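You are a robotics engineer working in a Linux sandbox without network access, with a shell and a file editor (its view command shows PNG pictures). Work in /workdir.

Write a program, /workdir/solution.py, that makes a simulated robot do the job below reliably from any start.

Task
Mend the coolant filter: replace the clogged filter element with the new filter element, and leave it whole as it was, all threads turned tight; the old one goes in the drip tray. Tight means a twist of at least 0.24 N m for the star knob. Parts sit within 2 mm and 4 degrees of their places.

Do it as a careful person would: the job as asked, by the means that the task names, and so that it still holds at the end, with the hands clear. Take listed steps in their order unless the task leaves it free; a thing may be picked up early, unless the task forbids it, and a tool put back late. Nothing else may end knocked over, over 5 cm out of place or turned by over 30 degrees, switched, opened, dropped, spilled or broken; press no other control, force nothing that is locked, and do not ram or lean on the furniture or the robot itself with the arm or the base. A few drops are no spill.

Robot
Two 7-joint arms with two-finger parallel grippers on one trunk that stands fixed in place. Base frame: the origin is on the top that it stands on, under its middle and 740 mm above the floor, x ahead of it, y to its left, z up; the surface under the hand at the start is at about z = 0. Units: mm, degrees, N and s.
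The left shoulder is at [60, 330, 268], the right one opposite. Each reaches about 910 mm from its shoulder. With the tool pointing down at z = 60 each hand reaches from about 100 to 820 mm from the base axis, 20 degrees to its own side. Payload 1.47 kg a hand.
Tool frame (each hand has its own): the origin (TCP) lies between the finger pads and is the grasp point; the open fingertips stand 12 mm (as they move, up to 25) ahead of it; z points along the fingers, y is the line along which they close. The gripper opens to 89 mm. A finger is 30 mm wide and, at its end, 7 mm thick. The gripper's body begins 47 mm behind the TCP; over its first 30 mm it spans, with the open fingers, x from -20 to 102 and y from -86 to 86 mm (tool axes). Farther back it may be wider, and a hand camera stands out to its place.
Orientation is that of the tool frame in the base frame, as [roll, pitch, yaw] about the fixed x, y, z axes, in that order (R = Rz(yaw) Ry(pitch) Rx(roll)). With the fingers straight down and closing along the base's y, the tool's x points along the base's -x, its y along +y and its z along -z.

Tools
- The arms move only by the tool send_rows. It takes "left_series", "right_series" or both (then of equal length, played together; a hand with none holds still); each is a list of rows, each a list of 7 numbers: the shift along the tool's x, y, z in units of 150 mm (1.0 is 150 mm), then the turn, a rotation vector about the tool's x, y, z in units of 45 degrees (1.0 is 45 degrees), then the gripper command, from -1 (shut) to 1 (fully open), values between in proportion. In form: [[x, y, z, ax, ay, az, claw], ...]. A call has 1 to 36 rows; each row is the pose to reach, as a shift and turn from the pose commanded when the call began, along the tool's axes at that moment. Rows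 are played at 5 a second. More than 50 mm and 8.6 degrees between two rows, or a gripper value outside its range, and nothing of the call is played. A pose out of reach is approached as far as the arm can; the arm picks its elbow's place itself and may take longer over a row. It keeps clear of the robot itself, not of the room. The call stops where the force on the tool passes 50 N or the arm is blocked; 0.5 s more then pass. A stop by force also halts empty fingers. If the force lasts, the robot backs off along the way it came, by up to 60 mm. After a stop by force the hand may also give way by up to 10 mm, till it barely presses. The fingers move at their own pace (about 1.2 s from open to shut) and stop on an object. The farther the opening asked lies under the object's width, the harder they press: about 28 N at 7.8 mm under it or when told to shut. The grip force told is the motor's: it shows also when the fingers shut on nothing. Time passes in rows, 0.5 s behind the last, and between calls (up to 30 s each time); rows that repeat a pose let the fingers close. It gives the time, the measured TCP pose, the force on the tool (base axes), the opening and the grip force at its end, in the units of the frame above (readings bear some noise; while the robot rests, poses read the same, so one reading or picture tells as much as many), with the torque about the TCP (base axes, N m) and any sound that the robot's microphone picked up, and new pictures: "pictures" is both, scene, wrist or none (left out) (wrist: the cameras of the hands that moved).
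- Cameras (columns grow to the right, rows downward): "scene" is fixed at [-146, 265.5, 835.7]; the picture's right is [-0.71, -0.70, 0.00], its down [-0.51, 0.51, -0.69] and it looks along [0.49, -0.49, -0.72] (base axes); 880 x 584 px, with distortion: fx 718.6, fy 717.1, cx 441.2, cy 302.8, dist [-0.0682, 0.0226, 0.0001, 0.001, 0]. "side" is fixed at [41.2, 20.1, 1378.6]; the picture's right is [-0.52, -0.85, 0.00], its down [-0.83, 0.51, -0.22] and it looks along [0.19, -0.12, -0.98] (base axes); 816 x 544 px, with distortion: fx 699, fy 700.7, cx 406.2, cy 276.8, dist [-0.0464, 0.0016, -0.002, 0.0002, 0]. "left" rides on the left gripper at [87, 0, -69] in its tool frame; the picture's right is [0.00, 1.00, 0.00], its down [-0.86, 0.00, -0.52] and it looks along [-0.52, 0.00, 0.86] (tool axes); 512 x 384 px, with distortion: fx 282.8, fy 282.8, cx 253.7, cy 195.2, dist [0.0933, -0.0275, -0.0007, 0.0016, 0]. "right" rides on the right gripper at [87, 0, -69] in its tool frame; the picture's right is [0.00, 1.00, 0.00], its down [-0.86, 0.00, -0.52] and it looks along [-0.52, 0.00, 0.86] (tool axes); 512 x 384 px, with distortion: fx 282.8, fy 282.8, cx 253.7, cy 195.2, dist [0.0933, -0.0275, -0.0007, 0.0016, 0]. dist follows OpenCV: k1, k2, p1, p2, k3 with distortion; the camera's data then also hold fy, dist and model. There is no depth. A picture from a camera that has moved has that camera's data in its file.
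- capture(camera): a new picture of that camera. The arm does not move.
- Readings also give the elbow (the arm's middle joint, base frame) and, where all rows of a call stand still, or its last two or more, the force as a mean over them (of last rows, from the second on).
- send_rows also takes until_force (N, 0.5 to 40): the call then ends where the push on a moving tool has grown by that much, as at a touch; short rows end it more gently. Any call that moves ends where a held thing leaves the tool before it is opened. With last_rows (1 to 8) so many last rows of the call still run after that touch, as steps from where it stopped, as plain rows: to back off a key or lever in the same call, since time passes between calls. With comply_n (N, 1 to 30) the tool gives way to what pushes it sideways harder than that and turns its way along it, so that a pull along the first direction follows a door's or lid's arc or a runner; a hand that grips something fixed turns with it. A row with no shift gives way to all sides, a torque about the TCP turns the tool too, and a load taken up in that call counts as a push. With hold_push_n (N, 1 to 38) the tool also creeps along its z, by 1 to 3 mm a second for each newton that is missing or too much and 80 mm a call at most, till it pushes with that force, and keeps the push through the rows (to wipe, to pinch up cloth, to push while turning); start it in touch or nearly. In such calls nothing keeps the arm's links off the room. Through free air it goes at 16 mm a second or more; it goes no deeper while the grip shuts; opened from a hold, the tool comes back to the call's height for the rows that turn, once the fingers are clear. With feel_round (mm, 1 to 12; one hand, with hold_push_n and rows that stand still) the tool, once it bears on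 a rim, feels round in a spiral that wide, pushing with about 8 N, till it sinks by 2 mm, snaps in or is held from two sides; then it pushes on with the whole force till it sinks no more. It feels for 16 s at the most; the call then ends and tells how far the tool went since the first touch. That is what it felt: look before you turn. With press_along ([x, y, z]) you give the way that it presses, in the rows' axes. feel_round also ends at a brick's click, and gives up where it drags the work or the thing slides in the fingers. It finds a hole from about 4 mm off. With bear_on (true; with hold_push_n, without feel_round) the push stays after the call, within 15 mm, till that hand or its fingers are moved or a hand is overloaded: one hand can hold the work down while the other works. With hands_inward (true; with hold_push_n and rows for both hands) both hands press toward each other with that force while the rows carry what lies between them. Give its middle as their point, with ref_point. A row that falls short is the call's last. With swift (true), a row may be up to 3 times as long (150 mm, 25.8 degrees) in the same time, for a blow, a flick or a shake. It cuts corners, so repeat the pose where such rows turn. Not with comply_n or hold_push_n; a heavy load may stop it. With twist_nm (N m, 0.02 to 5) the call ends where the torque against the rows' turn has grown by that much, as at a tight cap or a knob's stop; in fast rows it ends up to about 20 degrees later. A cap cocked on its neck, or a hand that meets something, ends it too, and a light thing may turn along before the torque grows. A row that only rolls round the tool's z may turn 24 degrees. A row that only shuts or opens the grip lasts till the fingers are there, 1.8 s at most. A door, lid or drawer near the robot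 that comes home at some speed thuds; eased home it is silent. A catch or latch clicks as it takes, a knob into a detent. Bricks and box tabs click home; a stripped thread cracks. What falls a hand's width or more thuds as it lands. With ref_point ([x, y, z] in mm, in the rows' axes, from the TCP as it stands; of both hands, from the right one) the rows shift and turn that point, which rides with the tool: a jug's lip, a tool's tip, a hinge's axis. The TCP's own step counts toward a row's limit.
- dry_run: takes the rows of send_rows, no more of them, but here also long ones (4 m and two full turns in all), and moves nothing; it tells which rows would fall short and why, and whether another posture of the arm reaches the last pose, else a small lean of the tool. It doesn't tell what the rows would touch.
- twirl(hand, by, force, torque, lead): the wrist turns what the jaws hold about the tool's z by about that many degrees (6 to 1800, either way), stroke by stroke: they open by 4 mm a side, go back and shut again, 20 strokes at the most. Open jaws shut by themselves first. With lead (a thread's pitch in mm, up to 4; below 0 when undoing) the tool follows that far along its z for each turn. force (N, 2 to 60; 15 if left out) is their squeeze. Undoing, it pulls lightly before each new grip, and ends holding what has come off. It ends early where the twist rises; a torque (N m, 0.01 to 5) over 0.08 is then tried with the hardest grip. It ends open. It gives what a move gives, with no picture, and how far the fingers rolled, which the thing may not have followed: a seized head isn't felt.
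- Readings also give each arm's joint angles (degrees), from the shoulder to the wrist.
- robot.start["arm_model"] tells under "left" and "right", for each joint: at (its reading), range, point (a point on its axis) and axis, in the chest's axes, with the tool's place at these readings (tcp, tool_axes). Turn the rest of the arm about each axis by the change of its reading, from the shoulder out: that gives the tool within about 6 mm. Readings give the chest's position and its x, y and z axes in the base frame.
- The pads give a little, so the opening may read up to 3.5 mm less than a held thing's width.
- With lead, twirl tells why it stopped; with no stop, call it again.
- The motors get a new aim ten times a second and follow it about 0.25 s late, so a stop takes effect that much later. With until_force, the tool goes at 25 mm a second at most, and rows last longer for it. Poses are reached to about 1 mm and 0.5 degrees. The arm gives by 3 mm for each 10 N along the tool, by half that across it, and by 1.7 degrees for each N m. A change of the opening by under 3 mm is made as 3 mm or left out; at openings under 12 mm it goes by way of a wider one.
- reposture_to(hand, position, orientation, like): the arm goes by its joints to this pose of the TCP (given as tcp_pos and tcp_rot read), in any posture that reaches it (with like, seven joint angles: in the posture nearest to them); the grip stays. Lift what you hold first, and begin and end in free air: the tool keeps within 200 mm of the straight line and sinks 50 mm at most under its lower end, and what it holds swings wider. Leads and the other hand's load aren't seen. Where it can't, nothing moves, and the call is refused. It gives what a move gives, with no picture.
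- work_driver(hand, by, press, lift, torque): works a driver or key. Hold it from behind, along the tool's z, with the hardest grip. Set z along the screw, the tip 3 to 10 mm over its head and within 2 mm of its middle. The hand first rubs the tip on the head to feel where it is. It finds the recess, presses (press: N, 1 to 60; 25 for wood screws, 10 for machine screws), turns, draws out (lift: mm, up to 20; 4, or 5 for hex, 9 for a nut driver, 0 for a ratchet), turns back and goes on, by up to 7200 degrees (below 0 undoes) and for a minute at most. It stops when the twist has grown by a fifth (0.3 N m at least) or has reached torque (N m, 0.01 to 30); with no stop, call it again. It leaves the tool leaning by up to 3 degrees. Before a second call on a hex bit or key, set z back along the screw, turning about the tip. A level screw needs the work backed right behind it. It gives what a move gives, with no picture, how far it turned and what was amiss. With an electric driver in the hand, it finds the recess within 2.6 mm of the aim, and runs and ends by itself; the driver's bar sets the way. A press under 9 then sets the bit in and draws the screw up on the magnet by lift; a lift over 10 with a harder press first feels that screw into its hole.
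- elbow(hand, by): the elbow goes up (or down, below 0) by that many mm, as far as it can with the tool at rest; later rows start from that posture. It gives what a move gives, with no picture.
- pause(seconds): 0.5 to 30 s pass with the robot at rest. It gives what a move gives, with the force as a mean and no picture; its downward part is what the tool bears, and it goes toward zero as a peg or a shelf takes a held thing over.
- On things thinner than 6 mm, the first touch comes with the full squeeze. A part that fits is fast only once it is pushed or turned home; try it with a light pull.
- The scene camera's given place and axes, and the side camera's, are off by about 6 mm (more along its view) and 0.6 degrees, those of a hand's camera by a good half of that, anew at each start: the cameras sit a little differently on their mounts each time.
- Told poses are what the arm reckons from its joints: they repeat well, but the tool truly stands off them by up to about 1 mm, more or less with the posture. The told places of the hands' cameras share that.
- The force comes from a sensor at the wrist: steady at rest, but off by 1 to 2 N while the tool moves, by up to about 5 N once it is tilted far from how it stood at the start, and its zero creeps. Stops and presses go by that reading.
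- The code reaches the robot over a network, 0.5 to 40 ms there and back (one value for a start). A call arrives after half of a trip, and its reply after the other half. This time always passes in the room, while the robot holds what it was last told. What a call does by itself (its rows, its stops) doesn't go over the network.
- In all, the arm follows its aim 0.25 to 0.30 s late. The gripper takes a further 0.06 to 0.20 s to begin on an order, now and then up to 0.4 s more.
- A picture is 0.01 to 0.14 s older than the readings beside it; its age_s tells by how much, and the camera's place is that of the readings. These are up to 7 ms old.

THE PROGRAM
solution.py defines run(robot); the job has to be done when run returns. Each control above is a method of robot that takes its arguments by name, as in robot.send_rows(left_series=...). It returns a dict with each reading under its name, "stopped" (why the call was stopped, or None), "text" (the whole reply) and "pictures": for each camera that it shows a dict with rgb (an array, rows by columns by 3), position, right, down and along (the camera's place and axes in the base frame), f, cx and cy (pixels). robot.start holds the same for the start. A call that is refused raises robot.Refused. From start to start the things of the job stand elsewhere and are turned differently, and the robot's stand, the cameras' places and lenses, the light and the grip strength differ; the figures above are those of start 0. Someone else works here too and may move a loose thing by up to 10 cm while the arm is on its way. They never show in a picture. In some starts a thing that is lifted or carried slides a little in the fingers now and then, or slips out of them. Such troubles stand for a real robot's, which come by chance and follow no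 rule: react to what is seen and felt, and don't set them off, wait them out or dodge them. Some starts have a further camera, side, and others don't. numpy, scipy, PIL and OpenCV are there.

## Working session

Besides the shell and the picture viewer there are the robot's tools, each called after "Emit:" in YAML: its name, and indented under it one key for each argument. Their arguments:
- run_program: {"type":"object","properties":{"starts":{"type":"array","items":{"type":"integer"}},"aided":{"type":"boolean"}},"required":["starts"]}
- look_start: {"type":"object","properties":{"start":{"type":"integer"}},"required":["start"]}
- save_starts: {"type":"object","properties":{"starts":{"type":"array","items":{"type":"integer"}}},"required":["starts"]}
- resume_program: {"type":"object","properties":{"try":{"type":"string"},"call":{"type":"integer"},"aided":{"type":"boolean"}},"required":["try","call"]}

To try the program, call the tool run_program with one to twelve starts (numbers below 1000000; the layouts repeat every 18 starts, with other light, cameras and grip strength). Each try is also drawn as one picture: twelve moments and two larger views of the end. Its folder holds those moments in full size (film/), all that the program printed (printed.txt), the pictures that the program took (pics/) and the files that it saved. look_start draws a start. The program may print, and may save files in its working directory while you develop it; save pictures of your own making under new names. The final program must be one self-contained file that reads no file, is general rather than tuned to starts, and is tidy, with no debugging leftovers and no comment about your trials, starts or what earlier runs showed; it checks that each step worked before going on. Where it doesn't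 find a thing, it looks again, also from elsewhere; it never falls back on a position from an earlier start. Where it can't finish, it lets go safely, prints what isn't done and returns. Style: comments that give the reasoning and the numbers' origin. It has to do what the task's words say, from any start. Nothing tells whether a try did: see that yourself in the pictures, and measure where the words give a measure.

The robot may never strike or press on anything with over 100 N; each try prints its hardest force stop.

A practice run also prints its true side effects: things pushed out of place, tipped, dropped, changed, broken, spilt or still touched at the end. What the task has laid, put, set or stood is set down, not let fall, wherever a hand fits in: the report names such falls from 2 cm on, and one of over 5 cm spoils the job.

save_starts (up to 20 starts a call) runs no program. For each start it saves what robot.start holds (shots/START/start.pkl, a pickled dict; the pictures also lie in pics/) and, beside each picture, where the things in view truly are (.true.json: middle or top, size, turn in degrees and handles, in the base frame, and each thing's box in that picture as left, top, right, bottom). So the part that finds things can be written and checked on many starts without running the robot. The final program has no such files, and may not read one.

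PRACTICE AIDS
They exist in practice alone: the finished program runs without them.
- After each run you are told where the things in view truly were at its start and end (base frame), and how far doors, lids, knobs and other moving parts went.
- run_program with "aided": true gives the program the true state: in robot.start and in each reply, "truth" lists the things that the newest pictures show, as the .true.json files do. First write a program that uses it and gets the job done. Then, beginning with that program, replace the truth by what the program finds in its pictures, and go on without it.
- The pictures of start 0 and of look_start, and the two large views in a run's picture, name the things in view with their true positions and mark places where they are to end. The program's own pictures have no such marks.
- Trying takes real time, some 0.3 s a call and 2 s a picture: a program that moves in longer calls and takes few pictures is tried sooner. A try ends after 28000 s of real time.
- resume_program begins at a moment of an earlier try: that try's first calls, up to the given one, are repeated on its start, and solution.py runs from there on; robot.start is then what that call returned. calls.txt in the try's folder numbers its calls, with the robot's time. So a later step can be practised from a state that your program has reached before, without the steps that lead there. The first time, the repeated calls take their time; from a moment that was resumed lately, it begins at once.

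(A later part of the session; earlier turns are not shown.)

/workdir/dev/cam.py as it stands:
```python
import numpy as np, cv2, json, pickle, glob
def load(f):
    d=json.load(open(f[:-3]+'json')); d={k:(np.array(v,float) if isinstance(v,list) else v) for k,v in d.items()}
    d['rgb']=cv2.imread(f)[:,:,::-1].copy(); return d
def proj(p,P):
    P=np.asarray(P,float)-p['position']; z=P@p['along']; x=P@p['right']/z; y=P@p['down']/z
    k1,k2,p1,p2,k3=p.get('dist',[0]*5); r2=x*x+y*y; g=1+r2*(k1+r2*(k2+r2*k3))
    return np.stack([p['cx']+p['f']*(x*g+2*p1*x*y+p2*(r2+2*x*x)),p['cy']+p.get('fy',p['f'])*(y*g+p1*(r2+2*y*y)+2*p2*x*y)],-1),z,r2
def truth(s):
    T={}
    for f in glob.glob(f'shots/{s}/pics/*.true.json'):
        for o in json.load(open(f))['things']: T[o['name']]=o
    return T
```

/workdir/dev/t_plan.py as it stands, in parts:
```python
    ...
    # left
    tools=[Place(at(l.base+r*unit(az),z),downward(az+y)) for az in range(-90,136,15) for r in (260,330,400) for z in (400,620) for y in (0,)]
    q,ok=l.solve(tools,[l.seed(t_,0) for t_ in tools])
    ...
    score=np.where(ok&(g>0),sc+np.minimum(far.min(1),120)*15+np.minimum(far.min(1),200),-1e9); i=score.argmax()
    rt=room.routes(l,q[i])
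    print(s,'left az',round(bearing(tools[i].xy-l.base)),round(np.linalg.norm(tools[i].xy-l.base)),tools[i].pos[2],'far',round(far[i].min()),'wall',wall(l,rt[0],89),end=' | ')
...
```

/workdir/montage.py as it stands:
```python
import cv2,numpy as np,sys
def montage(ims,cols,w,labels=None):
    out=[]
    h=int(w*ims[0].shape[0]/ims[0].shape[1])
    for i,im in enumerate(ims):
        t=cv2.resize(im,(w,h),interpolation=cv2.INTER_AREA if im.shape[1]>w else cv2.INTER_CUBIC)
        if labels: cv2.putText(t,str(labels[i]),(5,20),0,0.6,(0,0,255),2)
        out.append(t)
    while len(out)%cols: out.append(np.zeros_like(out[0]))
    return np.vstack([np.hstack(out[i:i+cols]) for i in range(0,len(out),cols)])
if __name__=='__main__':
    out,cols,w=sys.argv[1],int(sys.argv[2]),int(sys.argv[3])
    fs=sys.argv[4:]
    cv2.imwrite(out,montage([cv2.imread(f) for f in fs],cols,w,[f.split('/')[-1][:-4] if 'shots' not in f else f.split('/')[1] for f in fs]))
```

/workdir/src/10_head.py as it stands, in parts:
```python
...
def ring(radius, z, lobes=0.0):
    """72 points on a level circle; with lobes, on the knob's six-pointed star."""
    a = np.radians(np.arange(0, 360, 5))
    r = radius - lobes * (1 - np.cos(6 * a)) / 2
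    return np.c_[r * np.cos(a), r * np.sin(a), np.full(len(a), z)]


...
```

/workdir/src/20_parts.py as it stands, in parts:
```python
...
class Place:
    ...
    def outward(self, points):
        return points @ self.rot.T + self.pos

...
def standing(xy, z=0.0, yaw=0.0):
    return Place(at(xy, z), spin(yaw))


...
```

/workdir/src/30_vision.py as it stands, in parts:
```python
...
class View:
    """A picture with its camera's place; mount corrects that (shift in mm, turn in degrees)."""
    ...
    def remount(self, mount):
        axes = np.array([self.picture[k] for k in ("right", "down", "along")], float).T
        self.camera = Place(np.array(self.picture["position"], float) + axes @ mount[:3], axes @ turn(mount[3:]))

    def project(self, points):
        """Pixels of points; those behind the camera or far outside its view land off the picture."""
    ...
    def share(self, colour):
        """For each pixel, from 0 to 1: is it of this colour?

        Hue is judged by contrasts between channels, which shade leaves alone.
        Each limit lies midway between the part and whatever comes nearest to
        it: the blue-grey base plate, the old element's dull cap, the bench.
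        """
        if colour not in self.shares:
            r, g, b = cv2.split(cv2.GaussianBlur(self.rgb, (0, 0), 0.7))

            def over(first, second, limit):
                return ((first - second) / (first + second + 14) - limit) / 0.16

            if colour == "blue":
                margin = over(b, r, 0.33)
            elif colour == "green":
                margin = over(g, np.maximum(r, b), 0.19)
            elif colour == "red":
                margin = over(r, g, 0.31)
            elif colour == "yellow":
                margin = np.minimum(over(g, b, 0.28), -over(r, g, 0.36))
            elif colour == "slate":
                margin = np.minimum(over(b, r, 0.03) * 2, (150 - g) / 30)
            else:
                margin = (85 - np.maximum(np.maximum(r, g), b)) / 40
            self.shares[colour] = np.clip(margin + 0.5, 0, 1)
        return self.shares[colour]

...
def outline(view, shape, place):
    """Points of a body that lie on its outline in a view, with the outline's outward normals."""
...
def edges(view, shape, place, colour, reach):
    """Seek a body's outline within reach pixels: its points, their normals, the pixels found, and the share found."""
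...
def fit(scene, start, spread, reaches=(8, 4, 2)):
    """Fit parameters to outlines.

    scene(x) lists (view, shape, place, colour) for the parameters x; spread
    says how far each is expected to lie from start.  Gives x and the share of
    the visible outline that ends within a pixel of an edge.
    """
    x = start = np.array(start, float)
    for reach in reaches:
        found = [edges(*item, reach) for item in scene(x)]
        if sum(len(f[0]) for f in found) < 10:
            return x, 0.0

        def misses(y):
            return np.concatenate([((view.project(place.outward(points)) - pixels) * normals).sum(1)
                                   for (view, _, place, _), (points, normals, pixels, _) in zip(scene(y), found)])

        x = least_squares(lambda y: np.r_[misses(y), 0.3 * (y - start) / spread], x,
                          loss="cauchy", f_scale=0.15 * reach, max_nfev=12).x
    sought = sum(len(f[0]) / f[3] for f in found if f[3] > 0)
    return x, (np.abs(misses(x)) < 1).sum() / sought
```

View /workdir/v/a.png

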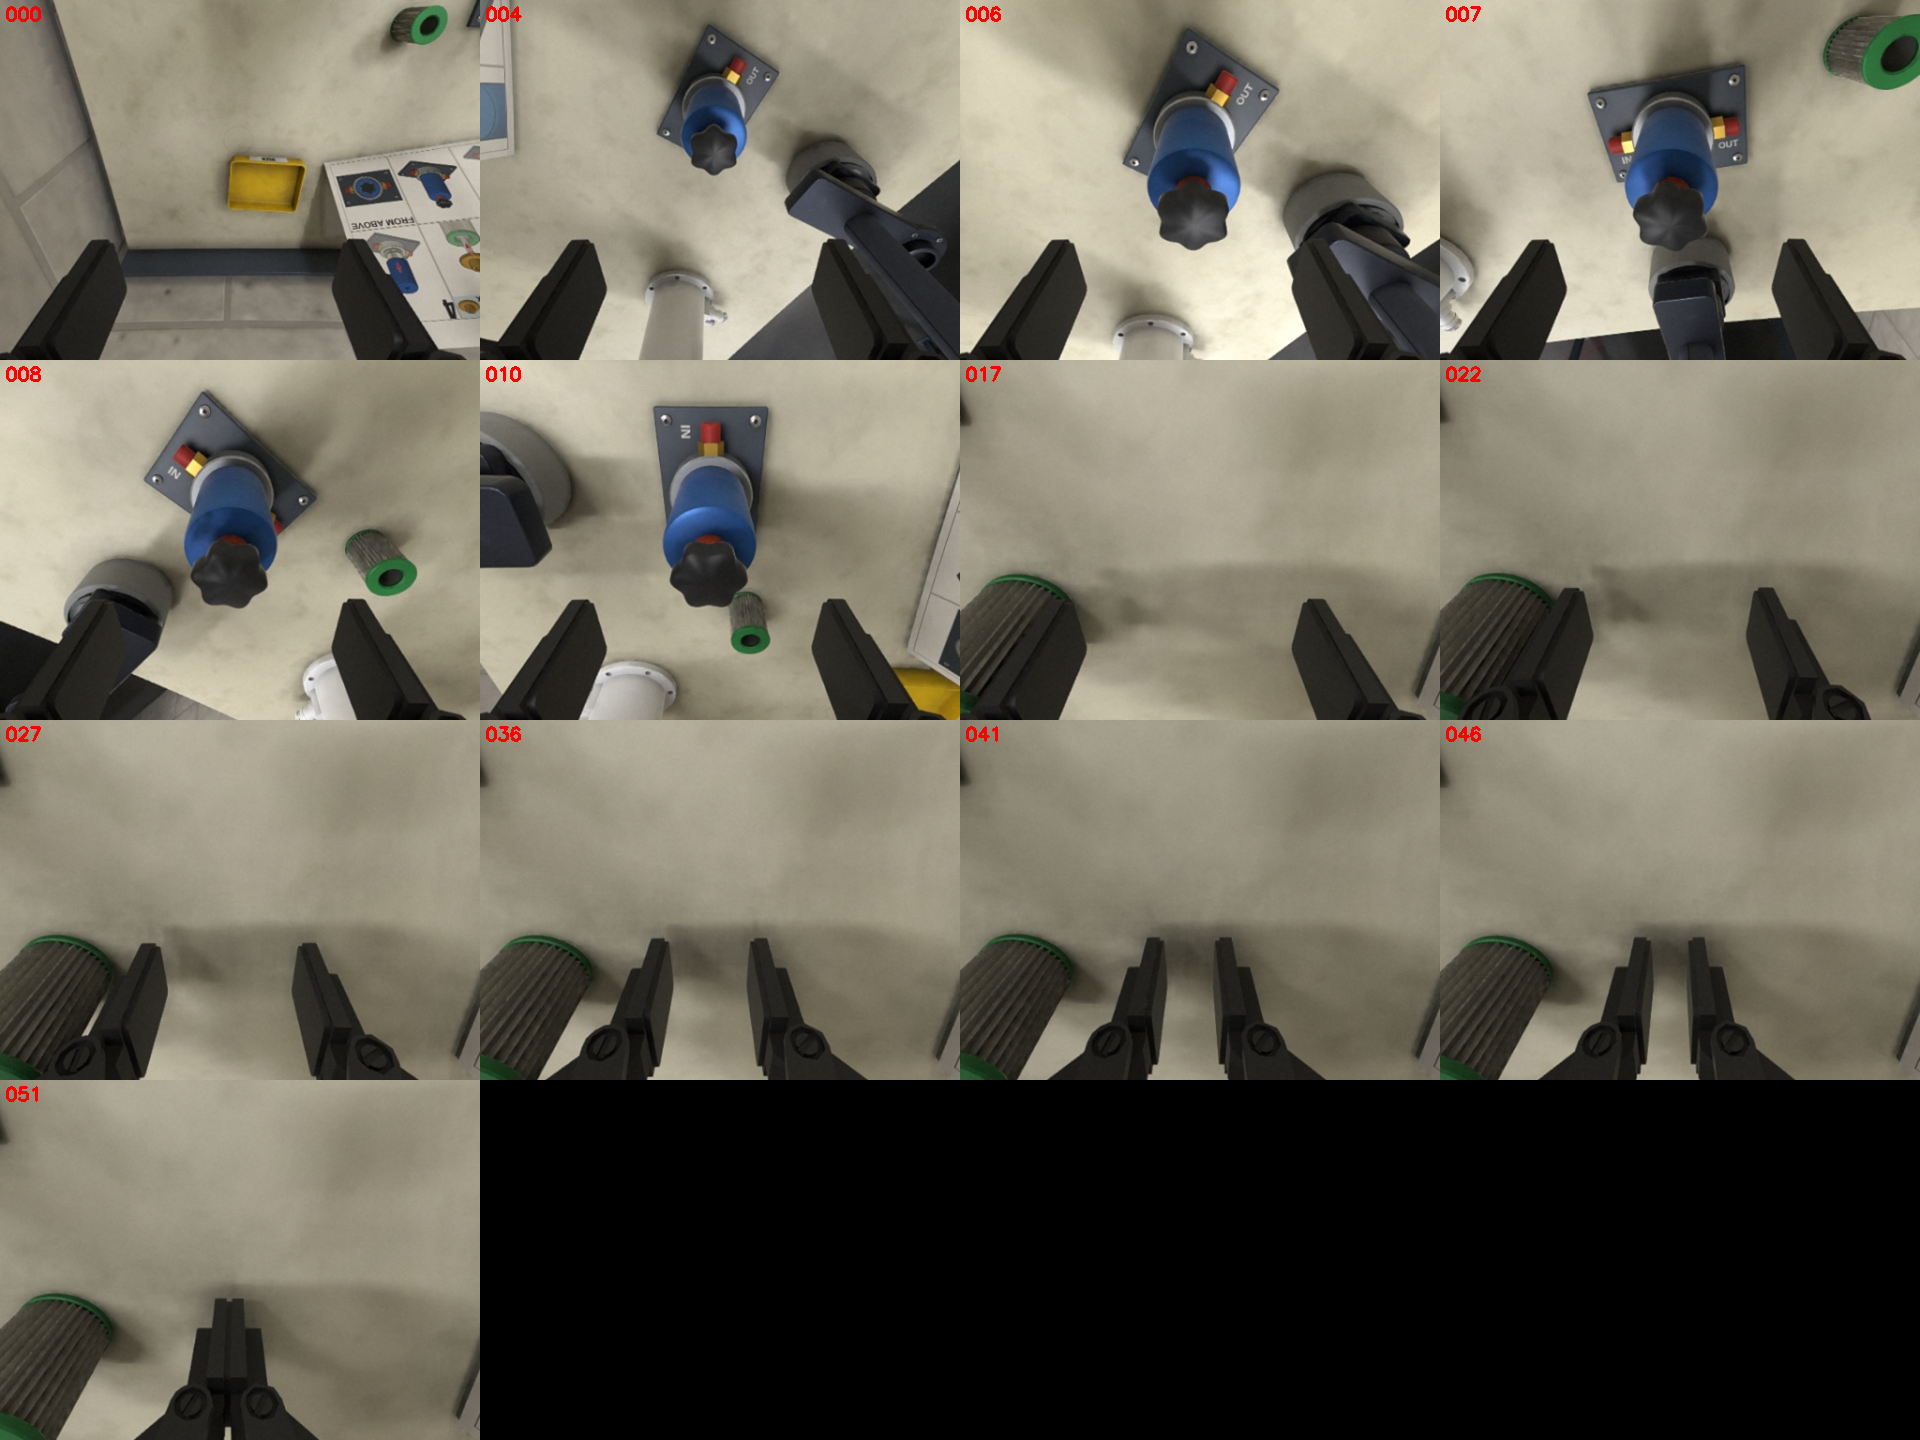

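```bash
cd /workdir; sed -i 's/^    rt=room.routes(l,q\[i\])/    if len(sys.argv)==2:\n        for j in range(len(q)): print(round(bearing(tools[j].xy-l.base)),round(np.linalg.norm(tools[j].xy-l.base)),tools[j].pos[2],ok[j],q[j],round(g[j]),round(sc[j]),round(far[j].min()),far[j].argmin())\n&/' dev/t_plan.py; python3 dev/t_plan.py 14 | awk 'NR<=12 || NR>60'
```

```text
-90 260 400.0 True [ 90. -40.   0. 122.   0.  97.   0.] 52 -7 -18 10
-90 260 620.0 True [ 90.  -9.   0.  53.   0. 136.   0.] 98 49 28 11
-90 330 400.0 True [ 90. -27.   0. 114.   0.  93.   0.] 21 17 -22 10
-90 330 620.0 False [ 90.  15.   0.  18.   0. 146.   0.] 81 49 -31 8
-90 400 400.0 True [ 90. -14.   0. 103.   0.  91.   0.] -14 -2 -40 9
-90 400 620.0 False [ 90.  27.   0.  30.  -2. 148.  -2.] -39 -27 -29 8
-75 260 400.0 True [ 75. -40.   0. 122.   0.  97.   0.] 105 -6 -19 10
-75 260 620.0 True [ 75.  -9.   0.  53.   0. 136.   0.] 147 49 12 12
-75 330 400.0 True [ 75. -27.   0. 114.   0.  93.   0.] 92 32 -24 10
-75 330 620.0 False [ 75.  15.   0.  18.   0. 146.   0.] 133 49 -34 8
-75 400 400.0 True [ 75. -14.   0. 103.   0.  91.   0.] 58 49 -43 9
-75 400 620.0 False [ 75.  27.   0.  30.  -2. 148.  -2.] 33 47 -25 5
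60 260 400.0 True [-60. -40.   0. 122.   0.  97.   0.] 81 -49 6 2
60 260 620.0 True [-60.  -9.   0.  53.   0. 136.   0.] 147 -49 56 5
60 330 400.0 True [-60. -27.   0. 114.   0.  93.   0.] 134 -90 14 2
60 330 620.0 False [-60.  15.   0.  18.   0. 146.   0.] 144 -90 58 0
60 400 400.0 True [-60. -14.   0. 103.   0.  91.   0.] 122 -131 48 5
60 400 620.0 False [-60.  27.   0.  30.  -2. 148.  -2.] 134 -138 58 0
75 260 400.0 True [-75. -40.   0. 122.   0.  97.   0.] 85 -78 -22 2
75 260 620.0 True [-75.  -9.   0.  53.   0. 136.   0.] 147 -78 48 5
75 330 400.0 True [-75. -27.   0. 114.   0.  93.   0.] 134 -124 3 5
75 330 620.0 False [-75.  15.   0.  18.   0. 146.   0.] 144 -123 74 0
75 400 400.0 True [-75. -14.   0. 103.   0.  91.   0.] 145 -170 36 5
75 400 620.0 False [-75.  27.   0.  30.  -2. 148.  -2.] 134 -177 74 0
90 260 400.0 True [-90. -40.   0. 122.   0.  97.   0.] 112 -92 -18 2
90 260 620.0 True [-90.  -9.   0.  53.   0. 136.   0.] 147 -92 43 5
90 330 400.0 True [-90. -27.   0. 114.   0.  93.   0.] 134 -141 -23 5
90 330 620.0 False [-90.  15.   0.  18.   0. 146.   0.] 144 -140 91 0
90 400 400.0 True [-90. -14.   0. 103.   0.  91.   0.] 145 -190 28 5
90 400 620.0 False [-90.  27.   0.  30.  -2. 148.  -2.] 134 -197 90 0
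105 260 400.0 True [-105.  -40.    0.  122.    0.   97.    0.] 121 -91 -15 3
105 260 620.0 True [-105.   -9.    0.   53.    0.  136.    0.] 147 -91 43 5
105 330 400.0 True [-105.  -27.    0.  114.    0.   93.    0.] 134 -140 -25 5
105 330 620.0 False [-105.   15.    0.   18.    0.  146.    0.] 144 -139 92 1
105 400 400.0 True [-105.  -14.    0.  103.    0.   91.    0.] 145 -189 28 5
105 400 620.0 False [-105.   27.    0.   30.   -2.  148.   -2.] 134 -195 92 1
120 260 400.0 True [-120.  -40.    0.  122.    0.   97.    0.] 121 -78 -23 3
120 260 620.0 True [-120.   -9.    0.   53.    0.  136.    0.] 147 -78 47 5
120 330 400.0 True [-120.  -27.    0.  114.    0.   93.    0.] 134 -125 0 5
120 330 620.0 False [-120.   15.    0.   18.    0.  146.    0.] 144 -124 76 1
120 400 400.0 True [-120.  -14.    0.  103.    0.   91.    0.] 145 -171 35 5
120 400 620.0 False [-120.   27.    0.   30.   -2.  148.   -2.] 134 -177 76 1
135 260 400.0 True [-135.  -40.    0.  122.    0.   97.    0.] 121 -50 3 3
135 260 620.0 True [-135.   -9.    0.   53.    0.  136.    0.] 147 -50 55 5
135 330 400.0 True [-135.  -27.    0.  114.    0.   93.    0.] 134 -92 13 3
135 330 620.0 False [-135.   15.    0.   18.    0.  146.    0.] 144 -92 59 1
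135 400 400.0 True [-135.  -14.    0.  103.    0.   91.    0.] 145 -138 47 5
135 400 620.0 False [-135.   27.    0.   30.   -2.  148.   -2.] 134 -143 60 1
14 left az 60 260 620.0 far 56 wall 156 | LEAN f y 152 sw 25 g 37 37 w -1 | n y 25 sw 50 g 21 30 w 4 | LEAN f y 152 sw 25 g 37 30 w 4 | t y 28 sw 25 g 83 33 w 17 | LEAN f y 152 sw 25 g 36 28 w 16 | 2.0
```

```bash
cd /workdir; sed -i 's/for az in range(-90,136,15) for r in (260,330,400) for z in (400,620) for y in (0,)/for az in range(-90,136,15) for r in (260,340,420) for z in (400,540) for y in (0,120)/' dev/t_plan.py;  python3 dev/t_plan.py 0 1 3 4 7 10 12 13 14 17
```

```text
0 left az -30 420 540.0 far 188 wall 149 | f y -9 sw 50 g 48 70 w 209 | n y -6 sw 25 g 59 71 w 213 | f y -9 sw 50 g 48 71 w 217 | t y 43 sw 0 g 48 41 w 100 | f y -9 sw 50 g 48 41 w 105 | 0.9
1 left az 0 340 540.0 far 144 wall 150 | f y -50 sw 0 g 42 83 w 53 | n y 101 sw 0 g 15 27 w 63 | f y -50 sw 0 g 42 31 w 63 | t y 129 sw 0 g 147 73 w 71 | f y 10 sw 0 g 39 69 w 72 | 1.0
3 left az 0 260 540.0 far 141 wall 170 | f y 10 sw 0 g 48 83 w 59 | n y -78 sw 0 g 36 56 w 101 | f y 10 sw 0 g 48 56 w 101 | t y 127 sw 0 g 40 35 w 48 | f y 10 sw 0 g 52 31 w 62 | 1.1
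4 left az 135 420 540.0 far 133 wall 246 | f y 3 sw 0 g 60 60 w 32 | n y 2 sw 0 g 71 64 w 50 | f y 3 sw 0 g 60 60 w 51 | t y 26 sw 0 g 146 81 w 22 | f y 3 sw 0 g 63 63 w 16 | 0.9
7 left az 0 340 540.0 far 144 wall 146 | f y 10 sw 0 g 70 78 w 74 | n y 2 sw 50 g 80 90 w 70 | f y 10 sw 0 g 70 83 w 70 | t y 112 sw 0 g 84 58 w 74 | f y 10 sw 0 g 71 59 w 74 | 0.9
10 left az -90 340 540.0 far 256 wall 170 | f y 1 sw 0 g 117 59 w 356 | n y -9 sw 0 g 101 82 w 298 | f y 1 sw 0 g 117 82 w 301 | LEAN t y 140 sw 0 g 51 82 w 189 | f y 1 sw 0 g 126 84 w 191 | 1.3
12 left az -15 340 540.0 far 189 wall 201 | f y -5 sw 0 g 107 83 w 28 | n y -10 sw 0 g 68 73 w 93 | f y -5 sw 0 g 107 73 w 95 | t y 120 sw 0 g 86 35 w 103 | f y -5 sw 0 g 108 41 w 111 | 1.0
13 left az 105 420 540.0 far 149 wall 193 | f y -2 sw 0 g 50 50 w 86 | n y -67 sw 0 g 38 55 w 95 | f y -2 sw 0 g 50 50 w 97 | t y -3 sw 25 g 62 57 w 7 | f y -2 sw 0 g 54 54 w 16 | 1.0
14 left az 105 420 540.0 far 91 wall 126 | f y -148 sw 0 g 35 37 w 15 | n y 25 sw 50 g 21 47 w 21 | f y -148 sw 0 g 35 37 w 21 | t y 28 sw 25 g 83 63 w 5 | f y -148 sw 0 g 34 36 w 6 | 0.9
17 left az -90 340 540.0 far 211 wall 120 | f y -4 sw 25 g 57 50 w 332 | n y 50 sw 50 g 43 66 w 361 | f y -4 sw 25 g 57 66 w 361 | t y 166 sw 0 g 105 96 w 167 | f y -4 sw 25 g 59 92 w 181 | 0.9
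```

```bash
cd /workdir; cat > dev/t_shape.py <<'EOF'
import sys,time,pickle,glob; sys.path.insert(0,'dev')
exec(''.join(open(f).read() for f in sorted(glob.glob('src/[1-3]*.py'))))
from cam import load
from montage import montage
np.set_printoptions(precision=2,suppress=True,linewidth=190)
views=[View(load(f'runs/002_start0/pics/{n:03d}_right.png')) for n in (4,6,7,8,10)]
def scene(x):
    out=[]
    for v in views:
        v.remount(x[3:9])
        out+=[(v,HOUSING.shape,standing(x[:2],30),'blue'),(v,BASE_PLATE,standing(x[:2],0,x[2]),'slate')]
    return out
t=time.time()
x,q=fit(scene,[180,-10,0,0,0,0,0,0,0],np.array([20,20,10,3,3,3,.4,.4,.4]),(16,8,4,2)); print(x,q,time.time()-t)
ims=[]
for v in views:
    im=cv2.resize(v.picture['rgb'][:,:,::-1],None,fx=3,fy=3,interpolation=cv2.INTER_CUBIC)
    for vv,sh,pl,c in scene(x)+[(v,KNOB.shape,standing(x[:2],121,-90),'dark')]:
        if vv is v:
            pts,nr,px,_=edges(v,sh,pl,c,5)
            for p in v.project(pl.outward(outline(v,sh,pl)[0])): cv2.circle(im,tuple(np.int32(p*3+1)),1,(0,0,255),-1)
            for p in px: cv2.circle(im,tuple(np.int32(p*3+1)),1,(0,255,0),-1)
    ims.append(im[:850,380:1120])
cv2.imwrite('v/a.png',montage(ims,3,660))
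EOF
python3 dev/t_shape.py
```

```text
[181.83  -7.64 -66.86  83.26  40.64  36.69  -1.37 -34.92  56.68] 0.3141891891891892 0.42412233352661133
```

View /workdir/v/a.png

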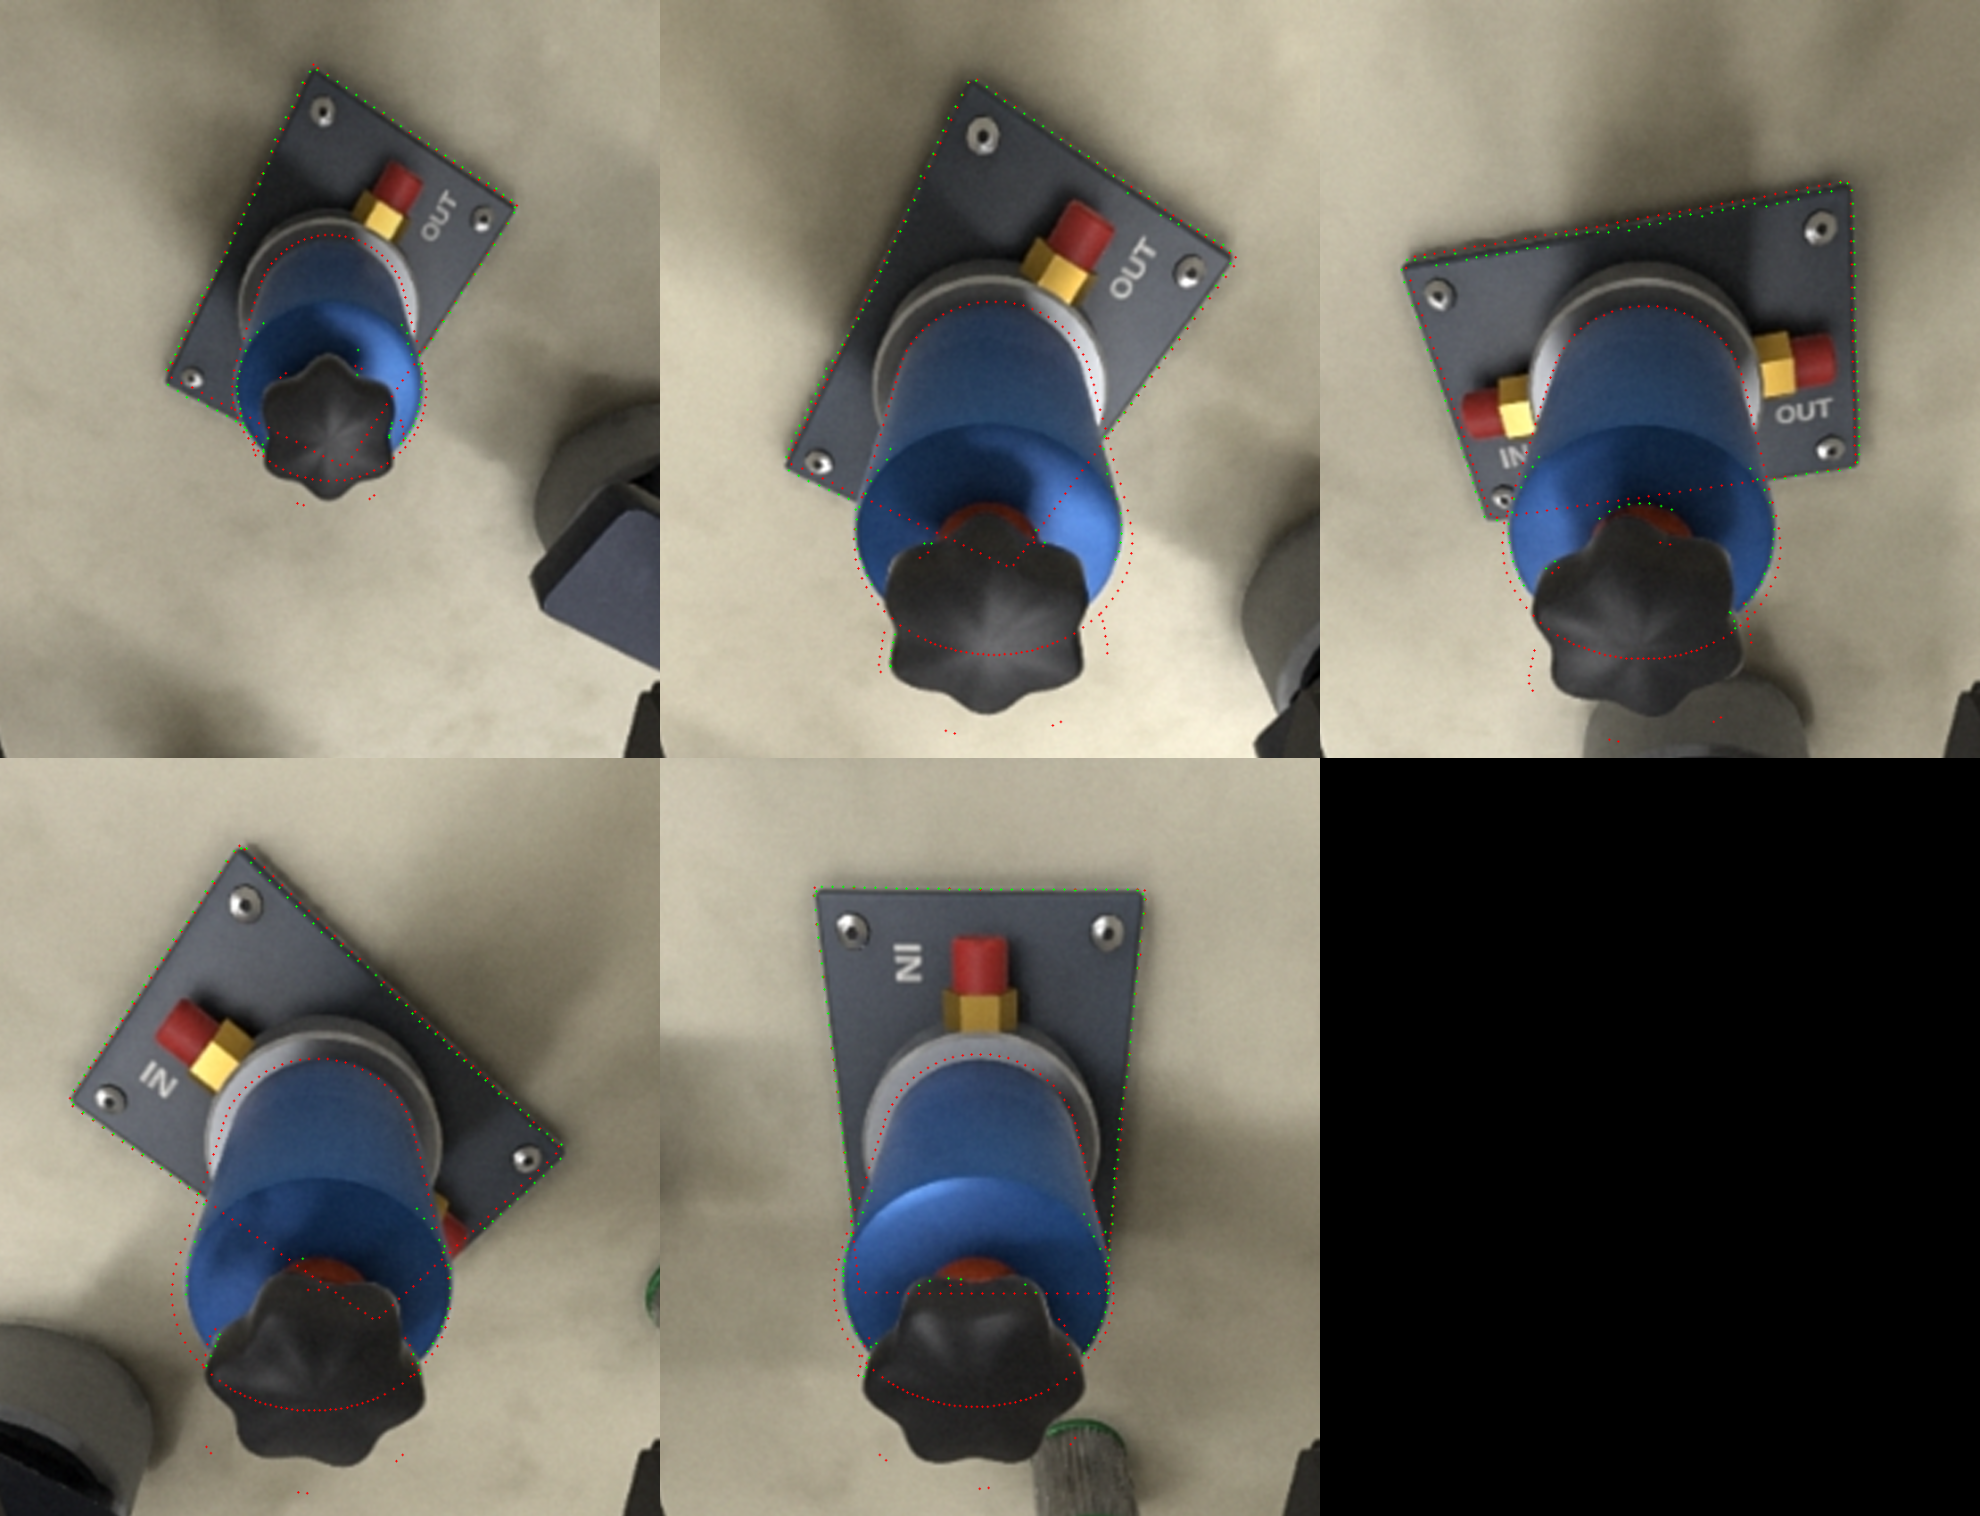

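```bash
cd /workdir; python3 - <<'EOF'
s=open('/workdir/src/30_vision.py').read()
s=s.replace('''        x = least_squares(lambda y: np.r_[misses(y), 0.3 * (y - start) / spread], x,
                          loss="cauchy", f_scale=0.15 * reach, max_nfev=12).x
''','''        def costs(y):
            # Cauchy's loss, so that edges of other things count for little.
            miss = misses(y) / (0.2 * reach)
            return np.r_[np.sign(miss) * np.sqrt(np.log1p(miss ** 2)), 2 * (y - start) / spread]

        x = least_squares(costs, x, max_nfev=12).x
''')
s=s.replace('''                margin = over(b, r, 0.33)
''','''                margin = over(b, r, 0.33)
            elif colour == "bluish":
                margin = over(b, r, 0.17)
''')
s=s.replace('''np.minimum(over(b, r, 0.03) * 2, (150 - g) / 30)''','''np.maximum(np.minimum(over(b, r, 0) * 2, (150 - g) / 30), (70 - g) / 40)''')
open('/workdir/src/30_vision.py','w').write(s)
EOF
cat > dev/t_shape.py <<'EOF'
import sys,time,pickle,glob; sys.path.insert(0,'dev')
exec(''.join(open(f).read() for f in sorted(glob.glob('src/[1-3]*.py'))))
from cam import load
from montage import montage
np.set_printoptions(precision=2,suppress=True,linewidth=190)
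views=[View(load(f'runs/002_start0/pics/{n:03d}_right.png')) for n in (4,6,7,8,10)]
def mk(p):
    return np.r_[ring(p[0],0),ring(p[0],p[1])], box(p[2],p[3],0,p[4]), np.r_[ring(p[5],p[6],p[8]),ring(p[5],p[7],p[8])]
p=np.array([29,72,45,65,6,20,11,18,4.])
def scene(x,p):
    out=[]; H,B,K=mk(p)
    for v in views:
        v.remount(x[4:10])
        out+=[(v,H,standing(x[:2],30),'bluish'),(v,B,standing(x[:2],0,x[2]),'slate'),(v,K,standing(x[:2],121,x[3]),'dark')]
    return out
def cost(x,p):
    c=[];
    for it in scene(x,p):
        pts,nr,px,_=edges(*it,3); c.append(((it[0].project(it[2].outward(pts))-px)*nr).sum(1))
    return c
x0=np.array([180,-10,0,-90,0,0,0,0,0,0.]); sp=np.array([20,20,10,10,3,3,3,.4,.4,.4])
x,q=fit(lambda x:scene(x,p),x0,sp,(16,8,4,2)); print(x,q)
# joint fit of shape: fixed edge pixels, distance to the projected hull
E=[edges(*it,4)[2] for it in scene(x,p)]
def res(y):
    r=[]
    for (v,sh,pl,c),px in zip(scene(y[:10],y[10:]),E):
        if len(px): h=ConvexHull(v.project(pl.outward(sh))).equations; r.append((px@h[:,:2].T+h[:,2]).max(1))
    r=np.concatenate(r)/0.5
    return np.r_[np.sign(r)*np.sqrt(np.log1p(r*r)),2*(y[:10]-x0)/sp,(y[10:]-p)/np.array([.3,10,5,5,3,1,5,5,1])]
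y=least_squares(res,np.r_[x,p],diff_step=None).x; print(y); p=y[10:]
x,q=fit(lambda x:scene(x,p),x0,sp,(16,8,4,2)); print(x,q)
print([(len(c),round(float(np.median(c)),2),round(float(np.median(np.abs(c))),2)) for c in cost(x,p) if len(c)])
ims=[]
for v in views:
    im=cv2.resize(v.picture['rgb'][:,:,::-1],None,fx=3,fy=3,interpolation=cv2.INTER_CUBIC)
    for vv,sh,pl,c in scene(x,p):
        if vv is v:
            pts,nr,px,_=edges(v,sh,pl,c,3)
            for a in v.project(pl.outward(outline(v,sh,pl)[0])): cv2.circle(im,tuple(np.int32(a*3+1.5)),1,(0,0,255),-1)
            for a in px: cv2.circle(im,tuple(np.int32(a*3+1.5)),1,(0,255,0),-1)
    ims.append(im[:850,380:1120])
cv2.imwrite('v/a.png',montage(ims[1:4],3,660))
EOF
python3 dev/t_shape.py
```

```text
[181.08  -9.26   0.04 -86.29   3.34  -9.31   7.58  -1.48   0.39   0.15] 0.3615257048092869
[181.02  -9.89  -0.03 -74.12   3.42  -1.44  -0.43  -0.18   0.39   0.19  28.61  80.55  46.4   68.38   7.12  19.65  15.3   13.61   3.17]
[ 181.01   -9.83    0.02 -104.91    3.35   -1.77   -0.23   -0.26    0.41    0.14] 0.542426645519429
[(64, 0.25, 0.37), (76, -0.21, 0.27), (22, 0.11, 1.19), (76, 0.07, 0.28), (65, -0.11, 0.43), (19, -0.54, 1.78), (77, 0.19, 0.28), (94, -0.14, 0.2), (10, 0.84, 2.38), (74, 0.11, 0.26), (85, -0.06, 0.25), (17, -1.6, 2.56), (76, -0.49, 0.55), (92, 0.12, 0.18), (11, -3.65, 3.65)]
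```

View /workdir/v/a.png

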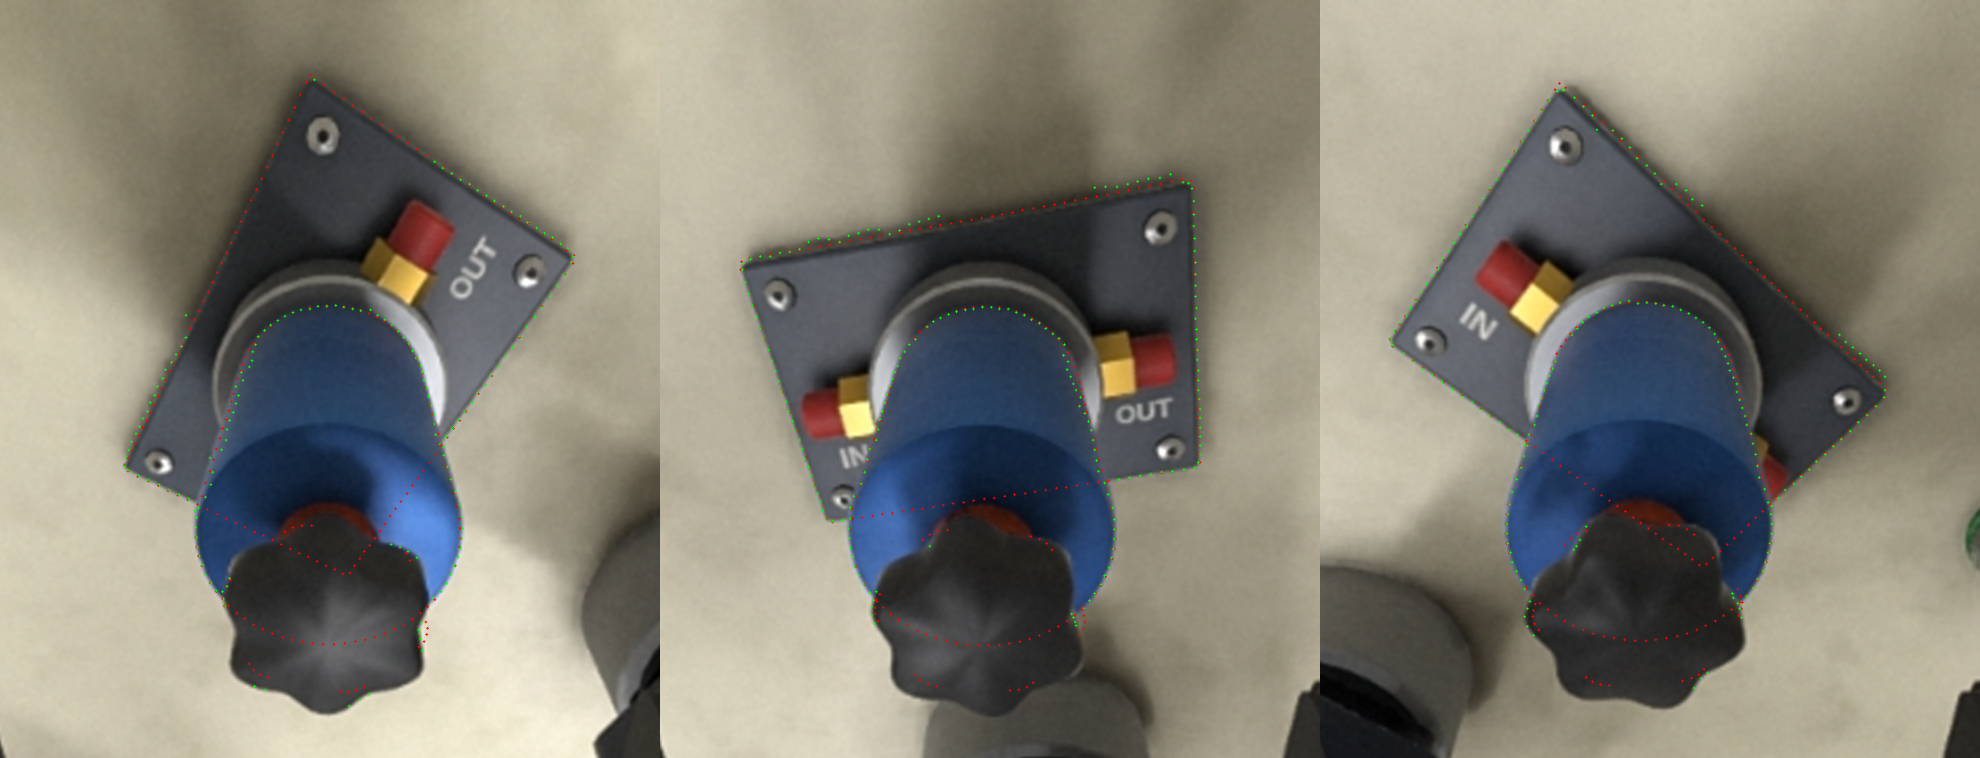

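```bash
cd /workdir; python3 - <<'EOF'
import glob,cv2,json
from montage import montage
fs=[]
for d in ('003_start0','004_start0','005_start0'):
    last=None
    for f in sorted(glob.glob(f'runs/{d}/pics/*_right.png'))[1:]:
        p=json.load(open(f[:-3]+'json'))['position']
        if last is None or max(abs(x-y) for x,y in zip(p,last))>3: fs.append(f)
        last=p
print(len(fs))
cv2.imwrite('v/a.png',montage([cv2.imread(f) for f in fs],7,280,[f[7]+':'+f.split('/')[-1][:3] for f in fs]))
EOF
```

```text
35
```

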